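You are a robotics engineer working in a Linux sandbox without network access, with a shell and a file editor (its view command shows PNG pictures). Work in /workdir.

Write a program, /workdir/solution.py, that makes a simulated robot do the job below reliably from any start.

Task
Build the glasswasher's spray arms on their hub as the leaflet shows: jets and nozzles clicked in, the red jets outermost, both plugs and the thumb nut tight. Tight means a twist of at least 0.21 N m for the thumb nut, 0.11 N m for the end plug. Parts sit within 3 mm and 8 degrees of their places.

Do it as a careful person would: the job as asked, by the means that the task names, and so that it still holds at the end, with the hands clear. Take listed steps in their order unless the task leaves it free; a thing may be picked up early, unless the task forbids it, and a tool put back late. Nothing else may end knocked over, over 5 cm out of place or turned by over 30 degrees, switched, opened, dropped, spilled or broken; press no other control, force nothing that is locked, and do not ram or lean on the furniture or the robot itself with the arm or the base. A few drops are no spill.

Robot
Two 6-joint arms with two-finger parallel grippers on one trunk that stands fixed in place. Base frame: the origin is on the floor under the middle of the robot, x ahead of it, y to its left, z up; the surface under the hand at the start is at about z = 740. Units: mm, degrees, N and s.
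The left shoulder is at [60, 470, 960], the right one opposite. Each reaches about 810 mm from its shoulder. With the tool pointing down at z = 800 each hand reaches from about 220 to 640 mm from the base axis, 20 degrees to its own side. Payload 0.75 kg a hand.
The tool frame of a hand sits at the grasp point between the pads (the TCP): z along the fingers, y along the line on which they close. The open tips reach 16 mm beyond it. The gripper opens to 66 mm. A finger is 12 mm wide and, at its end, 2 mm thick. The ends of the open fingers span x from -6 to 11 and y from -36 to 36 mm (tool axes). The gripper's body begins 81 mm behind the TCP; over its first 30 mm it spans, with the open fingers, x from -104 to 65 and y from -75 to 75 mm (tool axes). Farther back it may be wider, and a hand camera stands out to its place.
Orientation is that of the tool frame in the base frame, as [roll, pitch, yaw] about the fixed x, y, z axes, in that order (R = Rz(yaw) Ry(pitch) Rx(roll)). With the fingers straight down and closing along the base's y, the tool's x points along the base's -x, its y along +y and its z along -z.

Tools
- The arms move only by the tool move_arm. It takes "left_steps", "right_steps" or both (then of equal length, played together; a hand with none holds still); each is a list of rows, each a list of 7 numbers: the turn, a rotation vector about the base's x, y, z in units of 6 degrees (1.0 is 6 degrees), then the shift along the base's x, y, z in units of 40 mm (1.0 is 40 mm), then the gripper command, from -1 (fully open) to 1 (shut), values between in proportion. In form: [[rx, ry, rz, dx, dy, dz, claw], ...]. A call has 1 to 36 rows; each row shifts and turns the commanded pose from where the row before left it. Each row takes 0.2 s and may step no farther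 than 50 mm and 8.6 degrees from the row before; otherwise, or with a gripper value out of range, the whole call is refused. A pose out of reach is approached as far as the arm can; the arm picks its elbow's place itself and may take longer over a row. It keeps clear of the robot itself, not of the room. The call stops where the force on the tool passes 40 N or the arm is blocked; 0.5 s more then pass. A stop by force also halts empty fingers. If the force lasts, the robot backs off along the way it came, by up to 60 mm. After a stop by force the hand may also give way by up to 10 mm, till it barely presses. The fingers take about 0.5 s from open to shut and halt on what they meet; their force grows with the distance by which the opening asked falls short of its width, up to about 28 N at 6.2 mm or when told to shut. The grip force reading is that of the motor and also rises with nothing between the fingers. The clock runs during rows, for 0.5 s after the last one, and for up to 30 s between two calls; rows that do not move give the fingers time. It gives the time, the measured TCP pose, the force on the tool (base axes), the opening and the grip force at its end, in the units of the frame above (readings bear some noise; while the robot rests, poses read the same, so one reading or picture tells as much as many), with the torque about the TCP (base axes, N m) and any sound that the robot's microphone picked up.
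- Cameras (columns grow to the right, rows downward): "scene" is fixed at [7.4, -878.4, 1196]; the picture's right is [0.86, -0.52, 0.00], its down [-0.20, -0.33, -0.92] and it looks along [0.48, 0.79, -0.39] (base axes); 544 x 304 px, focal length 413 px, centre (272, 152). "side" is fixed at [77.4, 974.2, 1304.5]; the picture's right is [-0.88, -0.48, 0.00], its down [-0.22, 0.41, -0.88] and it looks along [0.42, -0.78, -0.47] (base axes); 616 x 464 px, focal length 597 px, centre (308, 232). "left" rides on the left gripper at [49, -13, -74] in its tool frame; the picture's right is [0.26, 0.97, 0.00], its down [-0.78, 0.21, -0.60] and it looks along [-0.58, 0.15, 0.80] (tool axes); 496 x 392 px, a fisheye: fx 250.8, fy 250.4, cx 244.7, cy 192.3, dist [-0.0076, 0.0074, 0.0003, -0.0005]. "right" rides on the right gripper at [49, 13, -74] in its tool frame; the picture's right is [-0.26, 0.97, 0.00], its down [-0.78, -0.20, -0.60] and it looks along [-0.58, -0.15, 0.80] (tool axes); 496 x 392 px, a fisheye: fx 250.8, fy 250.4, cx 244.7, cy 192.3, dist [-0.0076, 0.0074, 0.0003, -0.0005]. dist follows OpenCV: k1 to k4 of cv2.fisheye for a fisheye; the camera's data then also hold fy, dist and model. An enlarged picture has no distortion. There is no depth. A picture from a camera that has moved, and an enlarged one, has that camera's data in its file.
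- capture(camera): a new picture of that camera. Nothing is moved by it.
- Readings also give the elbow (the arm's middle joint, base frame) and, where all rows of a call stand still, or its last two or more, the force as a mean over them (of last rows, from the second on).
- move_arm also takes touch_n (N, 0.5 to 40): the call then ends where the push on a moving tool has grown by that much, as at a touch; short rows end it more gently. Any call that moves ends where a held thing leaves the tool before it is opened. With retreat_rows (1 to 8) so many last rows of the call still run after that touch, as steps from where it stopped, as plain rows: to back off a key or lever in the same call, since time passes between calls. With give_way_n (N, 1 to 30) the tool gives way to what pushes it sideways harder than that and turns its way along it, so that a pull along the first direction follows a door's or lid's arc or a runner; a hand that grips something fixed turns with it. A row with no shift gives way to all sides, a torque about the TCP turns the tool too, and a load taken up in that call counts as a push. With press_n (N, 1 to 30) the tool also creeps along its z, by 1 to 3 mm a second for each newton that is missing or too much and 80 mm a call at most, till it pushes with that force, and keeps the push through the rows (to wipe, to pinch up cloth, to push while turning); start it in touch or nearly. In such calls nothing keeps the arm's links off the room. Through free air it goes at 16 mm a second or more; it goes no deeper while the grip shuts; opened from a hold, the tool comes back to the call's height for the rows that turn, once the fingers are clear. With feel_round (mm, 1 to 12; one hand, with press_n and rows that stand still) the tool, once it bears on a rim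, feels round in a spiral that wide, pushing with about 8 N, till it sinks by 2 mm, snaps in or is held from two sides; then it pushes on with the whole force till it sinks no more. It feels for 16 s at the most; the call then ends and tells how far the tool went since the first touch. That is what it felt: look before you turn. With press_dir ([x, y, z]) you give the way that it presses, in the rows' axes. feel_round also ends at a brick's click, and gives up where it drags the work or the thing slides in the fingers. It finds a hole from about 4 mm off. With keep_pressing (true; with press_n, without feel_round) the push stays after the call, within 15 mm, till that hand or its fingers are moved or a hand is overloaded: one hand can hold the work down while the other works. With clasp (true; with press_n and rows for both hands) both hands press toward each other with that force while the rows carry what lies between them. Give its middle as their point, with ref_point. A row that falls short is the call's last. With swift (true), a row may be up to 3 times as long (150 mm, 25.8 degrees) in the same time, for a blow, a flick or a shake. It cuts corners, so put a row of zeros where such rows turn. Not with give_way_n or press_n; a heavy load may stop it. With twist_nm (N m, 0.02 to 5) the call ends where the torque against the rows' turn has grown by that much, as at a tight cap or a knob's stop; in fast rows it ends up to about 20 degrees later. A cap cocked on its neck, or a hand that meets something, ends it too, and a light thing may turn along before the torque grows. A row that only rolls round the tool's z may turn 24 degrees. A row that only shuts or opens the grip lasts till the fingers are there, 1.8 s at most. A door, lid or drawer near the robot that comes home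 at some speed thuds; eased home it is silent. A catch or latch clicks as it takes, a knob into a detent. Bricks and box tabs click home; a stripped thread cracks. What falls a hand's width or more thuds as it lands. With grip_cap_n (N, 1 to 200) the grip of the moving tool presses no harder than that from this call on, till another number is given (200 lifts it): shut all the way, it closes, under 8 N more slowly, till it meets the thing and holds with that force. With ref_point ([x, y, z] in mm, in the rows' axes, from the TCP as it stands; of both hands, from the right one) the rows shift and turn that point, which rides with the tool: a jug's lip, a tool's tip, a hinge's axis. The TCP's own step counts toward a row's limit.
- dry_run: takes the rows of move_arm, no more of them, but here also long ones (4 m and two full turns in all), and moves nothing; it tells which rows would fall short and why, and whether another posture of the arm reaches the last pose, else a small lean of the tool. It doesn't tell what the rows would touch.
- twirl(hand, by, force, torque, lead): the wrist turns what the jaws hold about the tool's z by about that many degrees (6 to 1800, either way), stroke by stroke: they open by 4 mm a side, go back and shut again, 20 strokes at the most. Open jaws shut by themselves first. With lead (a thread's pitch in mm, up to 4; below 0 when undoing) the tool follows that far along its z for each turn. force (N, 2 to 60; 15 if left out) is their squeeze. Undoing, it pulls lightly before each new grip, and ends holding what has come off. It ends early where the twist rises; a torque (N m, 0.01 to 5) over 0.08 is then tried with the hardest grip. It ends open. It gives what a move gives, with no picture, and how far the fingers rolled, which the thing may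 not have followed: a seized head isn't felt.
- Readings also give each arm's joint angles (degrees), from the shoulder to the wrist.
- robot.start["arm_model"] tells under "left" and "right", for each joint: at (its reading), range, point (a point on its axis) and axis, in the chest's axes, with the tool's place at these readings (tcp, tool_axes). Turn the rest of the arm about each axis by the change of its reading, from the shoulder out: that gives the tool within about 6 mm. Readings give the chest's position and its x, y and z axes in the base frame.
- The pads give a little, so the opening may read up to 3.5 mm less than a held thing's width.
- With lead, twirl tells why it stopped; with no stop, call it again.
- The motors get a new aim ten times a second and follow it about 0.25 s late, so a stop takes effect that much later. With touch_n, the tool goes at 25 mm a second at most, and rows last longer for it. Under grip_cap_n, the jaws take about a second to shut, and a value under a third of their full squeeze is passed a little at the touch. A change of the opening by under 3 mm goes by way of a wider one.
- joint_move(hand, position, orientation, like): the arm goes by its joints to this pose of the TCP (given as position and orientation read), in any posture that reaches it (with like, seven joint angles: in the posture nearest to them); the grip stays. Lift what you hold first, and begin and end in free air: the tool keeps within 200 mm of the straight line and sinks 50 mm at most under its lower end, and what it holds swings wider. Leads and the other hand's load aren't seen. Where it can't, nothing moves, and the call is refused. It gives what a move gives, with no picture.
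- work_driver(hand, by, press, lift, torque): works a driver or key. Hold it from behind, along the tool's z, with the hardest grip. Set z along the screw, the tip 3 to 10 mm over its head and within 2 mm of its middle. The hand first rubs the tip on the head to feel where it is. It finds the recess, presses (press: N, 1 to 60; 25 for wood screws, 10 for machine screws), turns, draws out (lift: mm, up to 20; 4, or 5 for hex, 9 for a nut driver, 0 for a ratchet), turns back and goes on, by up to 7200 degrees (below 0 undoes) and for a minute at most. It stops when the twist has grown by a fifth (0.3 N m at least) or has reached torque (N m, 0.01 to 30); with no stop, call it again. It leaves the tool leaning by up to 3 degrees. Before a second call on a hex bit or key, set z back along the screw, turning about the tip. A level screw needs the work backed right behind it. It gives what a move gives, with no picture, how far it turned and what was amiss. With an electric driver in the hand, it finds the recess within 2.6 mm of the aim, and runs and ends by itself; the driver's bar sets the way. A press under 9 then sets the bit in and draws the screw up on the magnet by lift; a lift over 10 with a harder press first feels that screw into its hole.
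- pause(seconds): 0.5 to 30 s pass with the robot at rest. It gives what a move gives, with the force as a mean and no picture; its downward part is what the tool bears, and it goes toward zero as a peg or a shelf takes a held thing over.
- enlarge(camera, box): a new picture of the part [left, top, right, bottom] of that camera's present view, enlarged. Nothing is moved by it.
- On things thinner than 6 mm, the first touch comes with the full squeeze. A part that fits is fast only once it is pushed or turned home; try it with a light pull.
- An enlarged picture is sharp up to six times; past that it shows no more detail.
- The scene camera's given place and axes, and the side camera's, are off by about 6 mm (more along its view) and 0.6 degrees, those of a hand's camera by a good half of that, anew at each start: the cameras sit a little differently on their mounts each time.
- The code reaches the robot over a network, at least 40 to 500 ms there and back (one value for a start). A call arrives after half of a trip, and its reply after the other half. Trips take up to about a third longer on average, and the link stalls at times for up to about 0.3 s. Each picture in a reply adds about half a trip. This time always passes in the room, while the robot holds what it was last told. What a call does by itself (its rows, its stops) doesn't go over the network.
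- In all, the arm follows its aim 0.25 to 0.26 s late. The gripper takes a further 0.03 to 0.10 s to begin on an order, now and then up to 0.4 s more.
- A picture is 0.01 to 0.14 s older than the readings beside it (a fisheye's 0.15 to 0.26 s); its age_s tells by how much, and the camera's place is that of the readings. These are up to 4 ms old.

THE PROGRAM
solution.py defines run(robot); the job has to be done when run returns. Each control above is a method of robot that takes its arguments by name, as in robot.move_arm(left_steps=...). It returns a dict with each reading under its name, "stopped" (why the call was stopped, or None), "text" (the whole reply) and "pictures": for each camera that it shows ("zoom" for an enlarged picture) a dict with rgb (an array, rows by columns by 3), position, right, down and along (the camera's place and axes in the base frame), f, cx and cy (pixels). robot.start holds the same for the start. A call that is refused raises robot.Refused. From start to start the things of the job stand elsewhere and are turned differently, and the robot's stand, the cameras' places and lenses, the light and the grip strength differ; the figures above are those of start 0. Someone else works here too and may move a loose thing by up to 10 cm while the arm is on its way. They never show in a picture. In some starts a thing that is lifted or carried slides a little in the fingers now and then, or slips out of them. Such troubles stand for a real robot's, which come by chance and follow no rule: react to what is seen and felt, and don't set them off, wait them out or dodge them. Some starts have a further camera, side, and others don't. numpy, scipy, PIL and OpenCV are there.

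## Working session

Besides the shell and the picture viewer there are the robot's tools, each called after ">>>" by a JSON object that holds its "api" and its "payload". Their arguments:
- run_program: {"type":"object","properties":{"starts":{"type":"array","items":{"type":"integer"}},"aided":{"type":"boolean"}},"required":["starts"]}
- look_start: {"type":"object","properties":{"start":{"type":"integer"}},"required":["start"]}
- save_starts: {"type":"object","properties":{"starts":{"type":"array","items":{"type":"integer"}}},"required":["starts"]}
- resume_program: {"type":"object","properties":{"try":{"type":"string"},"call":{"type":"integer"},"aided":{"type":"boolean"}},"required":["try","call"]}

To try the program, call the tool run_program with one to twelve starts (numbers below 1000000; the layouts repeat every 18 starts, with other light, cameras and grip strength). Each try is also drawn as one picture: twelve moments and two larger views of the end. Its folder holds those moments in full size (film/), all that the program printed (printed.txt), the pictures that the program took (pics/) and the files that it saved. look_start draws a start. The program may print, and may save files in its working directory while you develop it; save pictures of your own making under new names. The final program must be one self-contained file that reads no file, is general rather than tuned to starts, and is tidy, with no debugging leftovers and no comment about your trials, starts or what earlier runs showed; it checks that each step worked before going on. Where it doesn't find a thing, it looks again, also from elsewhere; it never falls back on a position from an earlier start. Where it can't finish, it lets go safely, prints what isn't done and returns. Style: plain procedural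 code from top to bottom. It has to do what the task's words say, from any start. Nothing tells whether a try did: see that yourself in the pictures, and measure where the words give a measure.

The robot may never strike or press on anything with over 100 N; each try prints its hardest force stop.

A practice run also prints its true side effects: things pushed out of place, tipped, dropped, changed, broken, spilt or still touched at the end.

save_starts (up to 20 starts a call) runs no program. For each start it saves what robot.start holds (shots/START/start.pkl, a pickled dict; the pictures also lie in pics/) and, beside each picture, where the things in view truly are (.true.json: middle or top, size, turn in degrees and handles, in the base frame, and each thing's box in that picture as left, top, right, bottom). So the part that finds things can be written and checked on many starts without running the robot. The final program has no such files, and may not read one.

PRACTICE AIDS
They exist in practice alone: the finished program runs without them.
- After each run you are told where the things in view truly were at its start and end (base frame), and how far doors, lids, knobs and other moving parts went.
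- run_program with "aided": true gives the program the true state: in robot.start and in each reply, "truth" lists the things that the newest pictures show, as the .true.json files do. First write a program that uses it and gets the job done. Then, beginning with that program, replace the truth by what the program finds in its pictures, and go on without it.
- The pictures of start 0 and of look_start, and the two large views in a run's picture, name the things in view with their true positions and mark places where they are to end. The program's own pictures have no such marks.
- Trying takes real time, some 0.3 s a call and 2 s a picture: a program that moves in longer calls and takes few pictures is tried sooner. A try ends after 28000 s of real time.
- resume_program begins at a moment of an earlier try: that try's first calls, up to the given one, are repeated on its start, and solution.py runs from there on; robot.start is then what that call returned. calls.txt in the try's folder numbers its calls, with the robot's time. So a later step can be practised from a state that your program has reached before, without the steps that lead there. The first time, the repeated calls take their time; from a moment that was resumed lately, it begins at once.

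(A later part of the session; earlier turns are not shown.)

```bash
cd /workdir && grep -v glide runs/022_start3/log.txt | cut -c1-200 | head -230
```

```text
   1.5 CHECKPOINT survey call 2
   1.5 site (np.float64(3.5417889677674737), array([420. ,  60. , 740.8])) [1.6]
   1.5 LEG None red jet [ 414. -136.  740.] right [ 7.5  0.  48.   0. ]  to [300. -40. 740.] cost 0.21
   9.8   inspect red jet v 0 [ 414.2 -135.4  740.6] d [0.2 0.6 0.6] tilt 0.34 sup 0.93 0.85
  14.7   grip 16.4 32.8
  18.6   held v 1 [-0.1  0.7 -0.1] [-0.1  0.3  0. ] sup 0.77
  25.0   inspect red jet v 2 [301.2 -40.3 741.2] d [ 0.1  0.1 -0.2] tilt 0.39 sup 0.93 0.86
  25.0 LEG None hub [451.2  24.3 740.8] right [45.  0. 84.  0.] slide to [420.   60.  740.8] cost 1.94
  28.5   inspect hub v 3 [450.9  24.1 742.9] d [-0.3 -0.2  2.1] tilt 0.28 sup 0.64 
  33.1   grip 35.1 32.6
  34.7        move_arm stopped in row 6 (right hand): the arm was blocked; the commanded pose is now the measured one {'stopped in row 6 (right hand)': 'the arm was blocked; the commanded pose is now 
  41.4   inspect hub v 4 [450.8  24.4 743. ] d [-0.1  0.6  0.1] tilt 0.49 sup 0.63 
  41.4 site (np.float64(2.9449267339869145), array([420.,  60., 743.])) [1.6]
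  41.4 LEG None hub [450.8  24.4 743. ] left [45.  0.  0.  0.] slide to [420.  60. 743.] cost 1.88
  52.1   inspect hub v 5 [453.1  24.9 742.3] d [ 2.3  0.5 -0.7] tilt 0.09 sup 0.6 
  57.5   grip 35.6 32.7
  65.7   inspect hub v 6 [417.7  59.9 742.2] d [ 0.5  0.6 -0.1] tilt 0.36 sup 0.61 
  65.7 site (np.float64(1.3155747936168645), array([417.7,  59.9, 742.2])) [0.]
  65.7 CHECKPOINT site call 44
  65.7 LEG 0 scrap screen [ 547.7 -325.5  743.3] right [ 30.   0. 324.   0.]  to [417.7  59.9 754.2] cost 1.13
  74.8   inspect scrap screen v 7 [ 549.1 -326.   742.9] d [ 1.3 -0.4 -0.4] tilt 1.08 sup 0.62 
  79.7   grip 46.0 32.7
  85.7   held v 8 [ 1.1  1.  -1. ] [-0.5 -0.2  0.3] sup 0.52
  85.7   carrier v 9 [415.4  59.5 741.5] d [-2.3 -0.3 -0.8] [-0.  -0.5 -0.1] sup 0.28 469
  92.8     at 33 0 [-1.3 -0.3 35.2] 
  94.2     at 0 0 [-0.3 -0.4  2.2] 
  95.0     at -1 2 [ 0.3 -0.7  1. ] 
  99.0   seated? 0 v 11 [-0.4 -1.3  0.7] tilt 0.89 sup 0.65
  99.0 CHECKPOINT 0 call 67
  99.0 LEG 1 bearing ring [524.3 444.1 748.1] left [15.   3.5  0.   0. ]  to [414.7  59.8 795.5] cost 0.8
 107.8   inspect bearing ring v 12 [525.6 444.4 747. ] d [ 1.3  0.4 -1.1] tilt 0.25 sup 0.72 0.8
 113.4   grip 38.7 33.1
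 114.8 route tight [14.6 27.3 32.4 37.5 40.  40.  40.  40.  40.  40.  40.  40.  40.  40.  40.  40.  40.  40.  40.  40.  40.  40.  32.6 30.1 35.2 20.2  5. ]
 118.7   held v 13 [ 0.4  0.6 -0.6] [-0.   1.3  0. ] sup 0.65
 118.7   carrier v 14 [417.1  59.2 741.6] d [ 1.7 -0.3  0.1] [ 0.1  0.7 -0. ] sup 0.63 604
 124.6     at 67 0 [-0.1 -0.3 68.4] 
 126.6     at 0 0 [-0.8 -0.5  2. ] 
 127.3     at -1 2 [ 0.  -0.2  0.1] 
 131.3   seated? 1 v 16 [-0.1 -0.4 -0.1] tilt 0.52 sup 0.68
 131.3 CHECKPOINT 1 call 91
 131.3 LEG 2 wash arm [486.9 311.1 747.9] left [7.5 0.  0.  0. ]  to [417.   59.4 807.6] cost 0.28
 134.7   inspect wash arm v 17 [487.7 311.5 747.6] d [ 0.8  0.4 -0.3] tilt 0.2 sup 0.89 
 140.8   grip 45.5 33.0
 146.4   held v 18 [-0.4  0.8 -0.7] [ 0.6 -0.8 -0.6] sup 0.77
 146.4   carrier v 19 [417.2  58.9 741.8] d [ 0.1 -0.3  0.3] [-0. -0.  0.] sup 0.55 151
 152.3     at 55 0 [ 0.  -0.1 58.8] 
 154.0     at 0 0 [-0.5 -0.1  2.8] 
 154.8     at -1 2 [0.4 0.3 0.4] 
 158.7   seated? 2 v 21 [ 0.3  0.3 -0.4] tilt 0.05 sup 0.76
 158.7 CHECKPOINT 2 call 114
 158.7 LEG 3 end plug [ 288. -104.  740.] right [ 7.5  0.  60.   0. ]  to [ 436.5 -101.4  819.6] cost 0.18
 168.0   inspect end plug v 22 [ 287.2 -103.9  741. ] d [-0.8  0.1  1. ] tilt 1.77 sup 0.67 0.84
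 172.8   grip 23.4 33.0
 176.9   held v 23 [-0.2  0.2  0.8] [ 0.1 -0.1 -0. ] sup 0.57
 176.9   carrier v 24 [416.4  59.2 807.6] d [-0.5 -0.2  0.2] [ 0.4 -0.4  0.3] sup 0.71 271
 182.7     at 1.3 0 [ 0.  -0.1  3.8] 
 183.4     at 2 2 [-1.7 -0.3  1.6] 
 187.2   seated? 3 v 26 [-0.2  0.5  4.9] tilt 0.4 sup 0.65
 187.2   strokes 1.81 right [  0.   0. 120.   0.   0.   0. -30.   0.]
 200.8   stroke False False 0.03 -150.68 23.4
 208.6     screw v 28 [ 435.6 -102.7  821.8] [-0.4 -0.2  0.1] tilt 0.72 sup 0.6
 215.8   stroke False False 0.07 -150.29 23.4
 223.5     screw v 29 [ 434.5 -103.1  821.8] [-1.2 -0.5 -0. ] tilt 0.94 sup 0.65
 230.4   stroke False False 0.06 -150.47 23.4
 238.1     screw v 30 [ 433.7 -103.4  821.7] [-1.4 -0.6 -0.1] tilt 0.9 sup 0.65
 245.0   stroke False False 0.05 -150.46 23.4
 252.8     screw v 31 [ 431.5 -104.4  821.6] [-2.9 -1.3 -0.1] tilt 0.41 sup 0.6
 259.8   stroke False False 0.04 -150.25 23.1
 267.3     screw v 32 [ 431.3 -104.9  821.2] [-1.7 -1.2 -0.5] tilt 0.57 sup 0.57
 274.2   stroke False False 0.03 -150.34 23.4
 281.8     screw v 33 [ 430.1 -105.5  821.3] [-2.  -1.1 -0.1] tilt 0.66 sup 0.59
 288.7   stroke False False 0.05 -150.12 23.4
 296.2     screw v 34 [ 428.4 -106.2  821.4] [-2.8 -1.3  0.1] tilt 0.3 sup 0.58
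 300.4        move_arm stopped in row 6 (right hand): the torque grew by the amount asked; the commanded pose is now the measured one {'stopped in row 6 (right hand)': 'the torque grew by the amount a
 301.1   stroke True False -0.04 -384.67 23.4
 305.6     screw v 35 [ 428.1 -106.7  821.2] [-1.7 -1.2 -0.2] tilt 0.52 sup 0.55
 308.6     twist 0.35
 308.6   stroke False True 0.35 -364.19 23.4
 313.5   carrier v 36 [415.2  59.  806.9] d [-1.2 -0.2 -0.8] [ 0.3 -0.  -3.3] sup 0.79 355
 313.5   seated? 3 v 38 [-1.6  0.5  1.1] tilt 1.7 sup 0.71
 313.5 CHECKPOINT 3 call 199
 313.5 LEG 4 end plug [ 306. -190.  744.] left [ 37.5   0.  288.    0. ]  to [403.7 220.5 820. ] cost 2.58
 325.6   inspect end plug v 39 [ 304.8 -188.3  745.5] d [-1.2  1.7  1.5] tilt 0.75 sup 0.59 0.72
 330.4   grip 23.4 32.8
 336.2   held v 40 [ 1.3  0.6 -2.5] [ 0.2  2.7 -0.2] sup 0.55
 336.2   carrier v 41 [416.9  57.3 807.4] d [ 1.7 -1.7  0.5] [-0.9  0.3 -0.5] sup 0.72 306
 339.1     at 1.3 0 [-1.  -2.1  5.8] 
 340.1     at 2 2 [-1.2 -2.2  4.7] 
 344.0   seated? 4 v 43 [ 1.1 -1.7  4. ] tilt 2.97 sup 0.27
 344.0   inspect end plug v 44 [408.7 220.4 822.2] d [-0.5  2.3 -1.1] tilt 5.65 sup 0.3 0.8
 344.0 SURVEY
 353.6        capture  {'taken': ''}
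 353.6        capture  {'taken': ''}
 356.6        capture  {'taken': ''}
 356.6        capture  {'taken': ''}
 359.8        capture  {'taken': ''}
 359.8        capture  {'taken': ''}
 365.1        capture  {'taken': ''}
 365.1        capture  {'taken': ''}
 372.3        capture  {'taken': ''}
 372.3        capture  {'taken': ''}
 376.7        capture  {'taken': ''}
 376.7        capture  {'taken': ''}
 382.3        capture  {'taken': ''}
 382.3        capture  {'taken': ''}
 385.5        capture  {'taken': ''}
 385.5        capture  {'taken': ''}
 390.9        capture  {'taken': ''}
 390.9        capture  {'taken': ''}
 398.1        capture  {'taken': ''}
 398.1        capture  {'taken': ''}
 402.5        capture  {'taken': ''}
 402.5        capture  {'taken': ''}
 402.5 outline table 0.87 [552.  46. 740.]
 402.5 outline mat tray 0.81 [486. 380. 740.]
 402.5 outline steel tray 0.76 [ 458. -286.  742.]
 402.5 outline rack 0.82 [ 390. -284.  741.]
 402.5 outline hub 0.54 [360. 570. 741.]
 402.5 outline rinse arm 0.48 [478. 592. 741.]
 402.5 spots thumb nut [7.3 3.5] [array([626.,  60.]), array([ 624., -114.])]
 402.5 spots spacer sleeve [5.3 0. ] [array([560., 176.]), array([560., 266.])]
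 402.5 spots thrust washer [9.6 3.3] [array([628., 368.]), array([ 662., -560.])]
 402.5 spots red jet [8.4 8.4 0.3] [array([302., -42.]), array([246., 572.])]
 402.5 spots blue jet [9.  8.9 8.3 8.  0.3] [array([ 524., -422.]), array([ 648., -278.])]
 402.5 spots nozzle [9.3 8.9 8.2 8.2 2.3] [array([ 478., -414.]), array([612.,  76.])]
 402.5 spots end plug [2.7 2.4] [array([ 684., -560.]), array([444., 122.])]
 402.5 LEG None end plug [ 684. -560.  740.] right [ 22.5   0.  348.    0. ]  to [310.  20. 740.] cost 6.09
 419.5   inspect end plug v 67 [ 658.3 -562.2  746.8] d [-25.7  -2.2   6.8] tilt 6.31 sup 0.0 0.2
 422.4   inspect end plug v 68 [ 672.6 -567.   742.5] d [-11.4  -7.    2.5] tilt 36.69 sup 0.0 0.29
 422.4 SURVEY
 431.2        capture  {'taken': ''}
 431.2        capture  {'taken': ''}
 434.2        capture  {'taken': ''}
 434.2        capture  {'taken': ''}
 437.4        capture  {'taken': ''}
 437.4        capture  {'taken': ''}
 442.7        capture  {'taken': ''}
 442.7        capture  {'taken': ''}
 449.9        capture  {'taken': ''}
 449.9        capture  {'taken': ''}
 454.3        capture  {'taken': ''}
 454.3        capture  {'taken': ''}
 459.9        capture  {'taken': ''}
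 459.9        capture  {'taken': ''}
 463.1        capture  {'taken': ''}
 463.1        capture  {'taken': ''}
 468.5        capture  {'taken': ''}
 468.5        capture  {'taken': ''}
 475.7        capture  {'taken': ''}
 475.7        capture  {'taken': ''}
 480.1        capture  {'taken': ''}
 480.1        capture  {'taken': ''}
 480.1 outline table 0.87 [552.  46. 740.]
 480.1 outline mat tray 0.8 [488. 380. 740.]
 480.1 outline steel tray 0.76 [ 458. -286.  742.]
 480.1 outline rack 0.82 [ 390. -284.  741.]
 480.1 outline hub 0.53 [360. 570. 741.]
 480.1 outline rinse arm 0.47 [478. 592. 741.]
 480.1 spots thumb nut [7.5 3.6] [array([626.,  60.]), array([ 624., -114.])]
 480.1 spots spacer sleeve [5.3 0. ] [array([560., 176.]), array([562.,  48.])]
 480.1 spots thrust washer [9.6 3.4] [array([628., 368.]), array([ 662., -560.])]
 480.1 spots red jet [8.4 8.4 0.2] [array([302., -42.]), array([ 242., -258.])]
 480.1 spots blue jet [9.  8.9 8.3 8.1 0.2] [array([ 524., -422.]), array([ 648., -278.])]
 480.1 spots nozzle [9.3 8.9 8.2 8.2 2.3] [array([ 478., -414.]), array([610.,  74.])]
 480.1 spots end plug [2.6 2.4] [array([ 686., -560.]), array([444., 122.])]
 480.1 LEG None end plug [ 686. -560.  740.] right [ 22.5   0.  348.    0. ]  to [310.  20. 740.] cost 6.11
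 497.1   inspect end plug v 91 [ 668.5 -581.7  761.7] d [-17.5 -21.7  21.7] tilt 90.02 sup 0.0 0.22
 499.9   inspect end plug v 92 [ 675.4 -578.8  746.3] d [-10.6 -18.8   6.3] tilt 31.19 sup 0.0 0.18
 499.9 SURVEY
 508.7        capture  {'taken': ''}
 508.7        capture  {'taken': ''}
 511.7        capture  {'taken': ''}
 511.7        capture  {'taken': ''}
 514.9        capture  {'taken': ''}
 514.9        capture  {'taken': ''}
 520.3        capture  {'taken': ''}
 520.3        capture  {'taken': ''}
 527.5        capture  {'taken': ''}
 527.5        capture  {'taken': ''}
 531.8        capture  {'taken': ''}
 531.8        capture  {'taken': ''}
 537.4        capture  {'taken': ''}
 537.4        capture  {'taken': ''}
 540.6        capture  {'taken': ''}
 540.6        capture  {'taken': ''}
 546.0        capture  {'taken': ''}
 546.0        capture  {'taken': ''}
 553.2        capture  {'taken': ''}
 553.2        capture  {'taken': ''}
 557.5        capture  {'taken': ''}
 557.5        capture  {'taken': ''}
 557.5 outline table 0.87 [552.  46. 740.]
 557.5 outline mat tray 0.8 [486. 382. 740.]
 557.5 outline steel tray 0.76 [ 458. -286.  742.]
 557.5 outline rack 0.82 [ 390. -284.  741.]
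 557.5 outline hub 0.53 [360. 570. 741.]
 557.5 outline rinse arm 0.46 [478. 592. 741.]
 557.5 spots thumb nut [7.5 3.5] [array([626.,  60.]), array([ 624., -114.])]
 557.5 spots spacer sleeve [5.2 0. ] [array([560., 176.]), array([562.,  48.])]
 557.5 spots thrust washer [9.6 3.4] [array([628., 368.]), array([ 662., -560.])]
 557.5 spots red jet [8.5 8.4 0.2] [array([302., -42.]), array([ 242., -258.])]
 557.5 spots blue jet [9.  9.  8.3 8.  0.2] [array([ 524., -422.]), array([ 648., -278.])]
 557.5 spots nozzle [9.3 8.9 8.2 8.1 2.3] [array([ 574., -214.]), array([610.,  74.])]
 557.5 spots end plug [2.3 2.1] [array([444., 122.]), array([ 684., -560.])]
 557.5 LEG 4 end plug [444. 122. 740.] left [  0.    3.5 312.    0. ]  to [196.9 572.2 819.1] cost 2.36
 574.7   inspect end plug v 115 [436.1 125.7 741.7] d [-7.9  3.7  1.7] tilt 27.49 sup 0.28 0.69
 577.4   inspect end plug v 116 [439.  127.4 739.9] d [-5.   5.4 -0.1] tilt 2.72 sup 0.0 0.54
 577.4 SURVEY
 587.0        capture  {'taken': ''}
 587.0        capture  {'taken': ''}
 590.0        capture  {'taken': ''}
 590.0        capture  {'taken': ''}
 593.1        capture  {'taken': ''}
 593.1        capture  {'taken': ''}
 598.5        capture  {'taken': ''}
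 598.5        capture  {'taken': ''}
 605.7        capture  {'taken': ''}
 605.7        capture  {'taken': ''}
 610.1        capture  {'taken': ''}
 610.1        capture  {'taken': ''}
 615.8        capture  {'taken': ''}
 615.8        capture  {'taken': ''}
 618.9        capture  {'taken': ''}
 618.9        capture  {'taken': ''}
 624.1        capture  {'taken': ''}
 624.1        capture  {'taken': ''}
 631.3        capture  {'taken': ''}
 631.3        capture  {'taken': ''}
 635.8        capture  {'taken': ''}
 635.8        capture  {'taken': ''}
```

```bash
cd /workdir && cat dev/s.py && python3 dev/s.py 022_start3 39,40,41,42,43,44 3 && grep -n glide runs/022_start3/log.txt | sed -n 1,14p
```

```text
# s.py RUN i,j,k [cols] [scale]: show logged views
exec(open('/workdir/dev/ld.py').read())
V=load(sys.argv[1]); I=range(len(V)) if sys.argv[2]=='all' else eval('['+sys.argv[2]+']')
W=[V[i] for i in I]
for v in W:
    if getattr(v,'drawn',None):
        im=v.rgb.copy()
        for k,u in enumerate(v.drawn[-2:]):
            for a in u: cv2.circle(im,tuple(np.round(a*16).astype(int)),14,[(255,0,255),(0,255,0)][k],-1,cv2.LINE_AA,4)
        v.im=im
show(W,int(sys.argv[3]) if len(sys.argv)>3 else 4,scale=float(sys.argv[4]) if len(sys.argv)>4 else .7)
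5:  11.4       glide [-1.3  0.3 -0. ] F [-3.5 -2.4  0.4] 
6:  12.6       glide [1.  1.4 0.6] F [-2.8 -1.9  1.7] 
7:  13.3       glide [-0.2 -0.9 -1.6] F [2.3 1.4 0.3] 
9:  16.1       glide [-1.  -1.5 -0. ] F [ 3.2  3.3 -2. ] 
11:  20.0       glide [ 0.3 -1.1  0.9] F [-0.1 -0.6  0.8] 
12:  21.0       glide [0.9 0.6 3. ] F [-3.  -4.9  5. ] 
13:  25.0       glide [-0.6 -1.4 -1.5] F [ 3.1  3.3 -2.1] 
17:  30.5       glide [-0.2  0.5  0.2] F [-4.6 -3.2  1.5] 
18:  31.7       glide [ 0.3 -0.3  0.6] F [-3.4 -2.3  1.2] 
21:  35.5       glide [ 15.5 -18.1   0.1] F [ 2.4  2.6 -2.2] [-8.5  9.9 -0. ]
22:  40.0       glide [-1.5 -0.1 -0.8] F [ 3.5  3.7 -2.4] 
27:  54.2       glide [-0.3  0.1 -1. ] F [-2.2  3.3  2.3] 
28:  55.4       glide [ 1.  -1.5  0.9] F [-2.5  3.6  1.5] 
29:  56.1       glide [ 0.1  1.8 -2.2] F [ 3.1 -4.3 -1.4] 
```

View /workdir/dev/o.png

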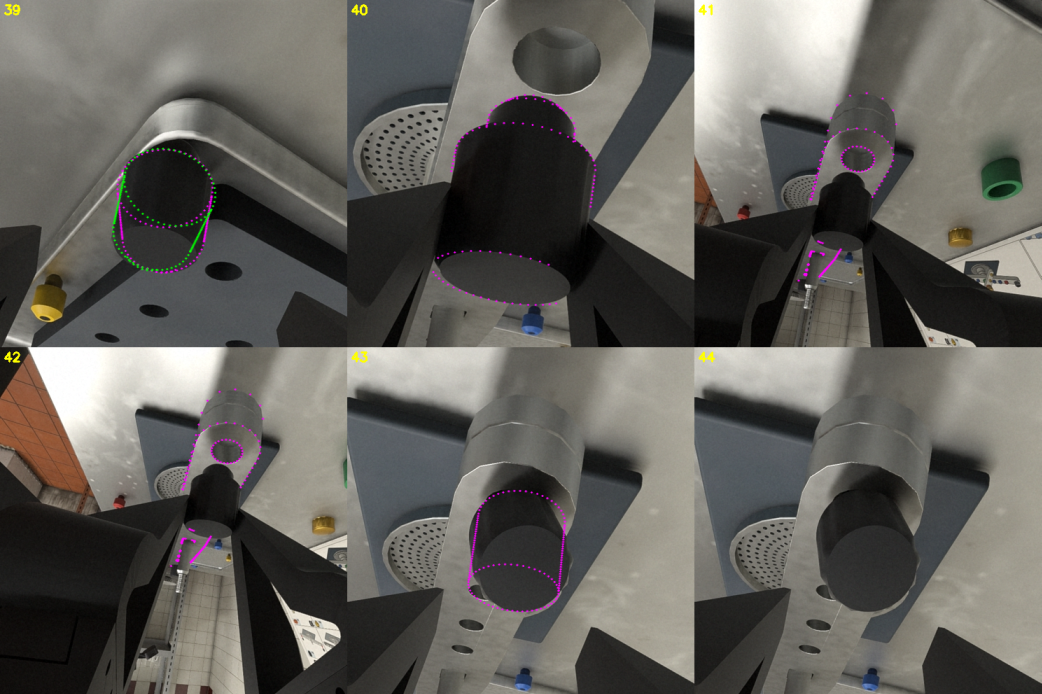

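```bash
cd /workdir && awk '$1>=330 && $1<=344.1' runs/022_start3/log.txt | cut -c1-200; echo; grep -v "glide\|capture" runs/022_start1/log.txt | cut -c1-180 | head -120
```

```text
 330.4   grip 23.4 32.8
 331.8       glide [-2.1  0.7 -3.2] F [ 2.  -7.5 -4.5] 
 336.2   held v 40 [ 1.3  0.6 -2.5] [ 0.2  2.7 -0.2] sup 0.55
 336.2   carrier v 41 [416.9  57.3 807.4] d [ 1.7 -1.7  0.5] [-0.9  0.3 -0.5] sup 0.72 306
 337.9       glide [-0.  -0.7  0.2] F [0.3 0.6 2.2] 
 339.1       glide [ 2.2 -0.7  4.5] F [-1.9  1.4  6.4] [-0.  0.  0.]
 339.1     at 1.3 0 [-1.  -2.1  5.8] 
 340.1       glide [ 2.2 -0.9  2.7] F [ 0.1 -0.2  9.3] [ 0. -0. -2.]
 340.1     at 2 2 [-1.2 -2.2  4.7] 
 344.0       glide [-0.8 -0.1 -1.2] F [ 3.8 -0.6 -2.3] 
 344.0   seated? 4 v 43 [ 1.1 -1.7  4. ] tilt 2.97 sup 0.27
 344.0   inspect end plug v 44 [408.7 220.4 822.2] d [-0.5  2.3 -1.1] tilt 5.65 sup 0.3 0.8
 344.0 SURVEY

   1.6 CHECKPOINT survey call 2
   1.6 site (np.float64(4.991176310699692), array([430. ,  80. , 742.6])) [1.9]
   1.6 LEG None red jet [380. -46. 740.] right [ 7.5  0.  48.   0. ]  to [ 360. -160.  740.] cost 0.36
  11.6   inspect red jet v 0 [380.2 -44.6 741.9] d [0.2 1.4 1.9] tilt 0.66 sup 0.86 0.87
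  16.6   grip 16.6 33.1
  20.2   held v 1 [-0.2  0.6 -0.8] [-0.   0.1  0. ] sup 0.76
  26.7   inspect red jet v 2 [ 360.6 -160.3  741.7] d [-0.   0.1 -0.5] tilt 0.78 sup 0.88 0.86
  26.7 LEG None spacer sleeve [542. 138. 740.] left [ 15.   0. 324.   0.]  to [610. 400. 748.] cost 0.73
  35.9   inspect spacer sleeve v 3 [542.9 139.3 741.7] d [0.9 1.3 1.7] tilt 1.33 sup 0.83 0.8
  40.7   grip 28.4 33.3
  45.3   held v 4 [ 0.4  0.9 -1.3] [-0.2  0.8  0.1] sup 0.64
  52.5   inspect spacer sleeve v 5 [610.2 400.2 750.3] d [ 0.   0.2 -0.2] tilt 0.76 sup 0.77 0.88
  52.5 LEG None thrust washer [344. 204. 740.] left [  0.   0. 252.   0.]  to [380. 510. 740.] cost 1.47
  57.7   inspect thrust washer v 6 [342.7 201.1 740.1] d [-1.3 -2.9  0.1] tilt 1.5 sup 0.84 0.89
  62.6   grip 28.8 32.6
  69.0   held v 7 [-1.2  1.  -2.1] [-0.1 -1.6 -0. ] sup 0.68
  76.2   inspect thrust washer v 8 [379.4 509.4 740.4] d [ 0.6  0.1 -1.4] tilt 1.86 sup 0.89 0.91
  76.2 LEG None hub [546.5  -1.2 742.6] right [45.  0. 24.  0.] slide to [430.   80.  742.6] cost 2.05
  84.5   inspect hub v 9 [547.5  -0.8 744.3] d [1.1 0.4 1.7] tilt 0.34 sup 0.63 
  89.2   grip 35.6 33.0
  91.0        move_arm stopped in row 6 (right hand): the arm was blocked; the commanded pose is now the measured one {'stopped in row 6 (right hand)': 'the arm was blocked; the co
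  97.4   inspect hub v 10 [544.4   0.4 744.4] d [-0.2  0.5  0.1] tilt 0.41 sup 0.62 
  97.4 site (np.float64(3.174856729617571), array([430. ,  80. , 744.4])) [1.9]
  97.4 LEG None hub [544.4   0.4 744.4] right [45.  0. 24.  0.] slide to [430.   80.  744.4] cost 2.04
 100.5   inspect hub v 11 [544.4   0.2 744.4] d [-0.  -0.2 -0.1] tilt 0.39 sup 0.63 
 105.2   grip 35.6 32.8
 106.8        move_arm stopped in row 6 (right hand): the arm was blocked; the commanded pose is now the measured one {'stopped in row 6 (right hand)': 'the arm was blocked; the co
 113.5   inspect hub v 12 [541.9   0.7 744.4] d [ 0.3  0.3 -0. ] tilt 0.4 sup 0.63 
 113.5 site (np.float64(3.17212480850831), array([430. ,  80. , 744.4])) [1.9]
 113.5 LEG None hub [541.9   0.7 744.4] right [45.  0. 24.  0.] slide to [430.   80.  744.4] cost 2.04
 116.7   inspect hub v 13 [542.    0.8 744.5] d [0.1 0.1 0.2] tilt 0.39 sup 0.64 
 121.3   grip 35.6 33.2
 122.9        move_arm stopped in row 6 (right hand): the arm was blocked; the commanded pose is now the measured one {'stopped in row 6 (right hand)': 'the arm was blocked; the co
 129.5   inspect hub v 14 [537.8   1.8 744.3] d [ 0.   0.2 -0.2] tilt 0.37 sup 0.63 
 129.5 CHECKPOINT site call 88
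 129.5 LEG 0 scrap screen [ 605.  -373.1  744.6] right [30.  0. 48.  0.]  to [537.8   1.7 756.3] cost 1.28
 134.1   inspect scrap screen v 15 [ 603.6 -371.9  745.3] d [-1.4  1.2  0.7] tilt 0.79 sup 0.56 
 138.4   grip 45.4 33.0
 143.8   held v 16 [-1.5  0.3 -1.1] [ 0.6 -0.8 -0.3] sup 0.48
 143.8   carrier v 17 [537.2   1.1 743.8] d [-0.7 -0.7 -0.5] [ 0.1 -0.3 -0.2] sup 0.29 487
 149.7     at 33 0 [ 0.5 -1.1 38. ] 
 151.3     at 0 0 [0.5 0.4 1.8] 
 152.1     at -1 2 [0.5 0.1 0.6] 
 156.0   seated? 0 v 19 [ 0.1 -0.2  0.5] tilt 0.12 sup 0.62
 156.0 CHECKPOINT 0 call 107
 156.0 LEG 1 bearing ring [625.8 159.8 741.1] left [ 30.    3.5 336.    0. ]  to [536.8   0.7 797.8] cost 1.26
 165.9   inspect bearing ring v 20 [626.8 159.8 741.3] d [ 1.  -0.   0.2] tilt 0.51 sup 0.74 0.8
 171.8   grip 38.9 33.0
 173.2 route tight [15.9 32.9 40.  40.  40.  40.  40.  40.  40.  40.  38.2 39.3 40.  40.  22.7  5. ]
 176.4   held v 21 [-0.1  0.6 -1.3] [ 0.1 -0.1 -0.1] sup 0.67
 176.4   carrier v 22 [537.4   1.6 743.1] d [ 0.3  0.4 -0.7] [-0.5  0.  -0.2] sup 0.61 605
 183.5     at 67 0 [ 0.5 -0.4 59.9] 
 185.3     at 0 0 [-0.5 -0.9 -0.3] 
 189.3   seated? 1 v 24 [ 0.3 -0.8  0.1] tilt 1.73 sup 0.58
 189.3 CHECKPOINT 1 call 131
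 189.3 LEG 2 wash arm [544.1 264.6 749.2] left [37.5  0.   0.   0. ]  to [537.    1.6 809.1] cost 2.96
 193.0   inspect wash arm v 25 [542.7 264.2 750. ] d [-1.4 -0.4  0.8] tilt 0.19 sup 0.79 
 198.9   grip 45.7 33.1
 200.4 route tight [ 7.7 24.2 36.7 40.  40.  40.  40.  40.  40.  40.  40.  40.  40.  40.  40.  40.  40.  40.  40.  40.  40.  40.  40.  40.  40.  40.  38.7 33.2 36.1 40.  40.  35.2 
 205.5   held v 26 [-0.2  0.1  1.7] [ 0.3 -0.7 -0.2] sup 0.72
 205.5   carrier v 27 [537.6   1.  743.2] d [ 0.1 -0.6  0. ] [-0.   0.   0.1] sup 0.33 148
 211.2 RETRY 2
 213.0   held v 29 [-0.3  0.1 -0.9] [ 0.  0. -0.] sup 0.7
 213.0   carrier v 30 [537.9   0.6 743.4] d [ 0.3 -0.3  0.2] [-0.  0.  0.] sup 0.32 148
 220.1     at 55 0 [ 0.9  0.  56.2] 
 221.8     at 0 0 [0.7 0.1 1.8] 
 222.7     at -1 2 [ 0.4  0.2 -0.3] 
 226.6   seated? 2 v 32 [ 0.4 -0.1 -0.2] tilt 0.19 sup 0.65
 226.6 CHECKPOINT 2 call 164
 226.6 LEG 3 end plug [ 548. -274.  744.] right [ 7.5  0.  24.   0. ]  to [ 535.  -160.9  821.1] cost 0.19
 235.7   inspect end plug v 33 [ 544.3 -272.9  746.9] d [-3.7  1.1  2.9] tilt 3.9 sup 0.68 0.89
 239.7   grip 23.4 33.2
 243.7   held v 34 [-1.8  0.1  2.3] [ 0.3 -3.1 -0. ] sup 0.56
 243.7   carrier v 35 [536.9   0.6 809.3] d [-0.8 -0.5  0.2] [ 0.2 -0.5  0.2] sup 0.7 268
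 247.5     at 1.3 0 [-0.4 -0.5  2.8] 
 248.3     at 2 2 [-0.8 -0.2  0.9] 
 252.5   seated? 3 v 37 [-0.4  0.1  4.3] tilt 0.52 sup 0.67
 252.5   strokes 1.89 right [  0.   0. 110.   0.   0.   0. -40.   0.]
 267.5   stroke False False 0.05 -150.02 23.6
 275.2     screw v 39 [ 531.9 -162.   825. ] [-0.9  1.2  0.8] tilt 1.21 sup 0.33
 282.2   stroke False False 0.06 -150.22 23.4
 289.8     screw v 40 [ 532.1 -163.1  824.1] [-0.2 -0.5 -0.5] tilt 0.68 sup 0.64
 296.9   stroke False False 0.04 -149.92 23.4
 304.7     screw v 41 [ 531.7 -163.2  824.2] [-0.5 -0.3 -0.2] tilt 0.28 sup 0.64
 311.7   stroke False False 0.06 -149.92 23.6
 319.5     screw v 42 [ 530.1 -164.4  824. ] [-1.8 -1.4 -0.3] tilt 0.23 sup 0.62
 326.5   stroke False False 0.07 -149.92 23.4
 334.2     screw v 43 [ 529.4 -164.8  824. ] [-1.7 -1.  -0.2] tilt 0.24 sup 0.6
 341.2   stroke False False 0.08 -149.61 23.4
 349.0     screw v 44 [ 530.7 -164.5  823.8] [ 0.5 -0.3 -0.2] tilt 0.38 sup 0.57
 356.0   stroke True False 0.12 -149.81 23.6
 363.8     screw v 45 [ 530.4 -165.   823.6] [-0.1 -0.6 -0.3] tilt 0.38 sup 0.57
 366.8     twist 0.09
 368.2     twist 0.14
 369.6     twist 0.19
 371.0     twist 0.18
 372.4     twist 0.22
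 373.8     twist 0.25
 375.1     twist 0.45
 375.1   stroke False True 0.45 -34.22 23.4
 380.3   carrier v 46 [536.4   0.9 809.6] d [-0.5  0.3  0.2] [ 0.1 -0.3 -1.7] sup 0.69 236
 380.3   seated? 3 v 48 [-0.5 -0.   0.9] tilt 1.54 sup 0.71
 380.3 CHECKPOINT 3 call 245
 380.3 LEG None end plug [ 526. -186.  740.] right [15.  0. 84.  0.]  to [350. -20. 740.] cost 3.88
 383.8   inspect end plug v 49 [ 525.3 -184.8  742.2] d [-0.7  1.2  2.2] tilt 2.73 sup 0.69 0.71
 390.5   grip 23.4 32.7
 391.9 route tight [ 6.3 27.6 34.7 34.6 35.7 40.  39.5 38.8 40.  40.  40.  40.  40.  40.  40. ]
 395.1   held v 50 [-0.5  0.5 -0.8] [-0.1 -0.4  0. ] sup 0.56
 402.3   inspect end plug v 51 [349.2 -19.4 742.6] d [-0.2  0.5 -0.8] tilt 3.44 sup 0.71 0.8
 402.3 LEG 4 end plug [349.2 -19.4 742.6] left [ 15.   0. 324.   0.]  to [542.9 162.7 822. ] cost 0.23
 412.4   inspect end plug v 52 [350.6 -18.  740.8] d [ 1.3  1.5 -1.8] tilt 2.79 sup 0.73 0.83
 418.2   grip 23.6 33.7
 422.8   held v 53 [-0.4  0.7 -0.5] [ 0.2 -0.  -0.1] sup 0.56
 422.8   carrier v 54 [537.6   1.8 809.6] d [1.3 0.9 0. ] [-0.4 -0.6 -0.2] sup 0.73 269
 427.6     at 1.3 0 [-0.6 -2.3  4.3] 
 428.4     at 2 2 [-0.6 -2.9  3.5] 
 432.2   seated? 4 v 56 [ 6.9  4.4 -0.6] tilt 6.77 sup 0.21
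 432.2   inspect end plug v 57 [542.3 166.3 822.7] d [-5.   3.4 -3. ] tilt 5.76 sup 0.21 0.63
 432.2 SURVEY
 491.2 outline table 0.91 [608.  -2. 740.]
```

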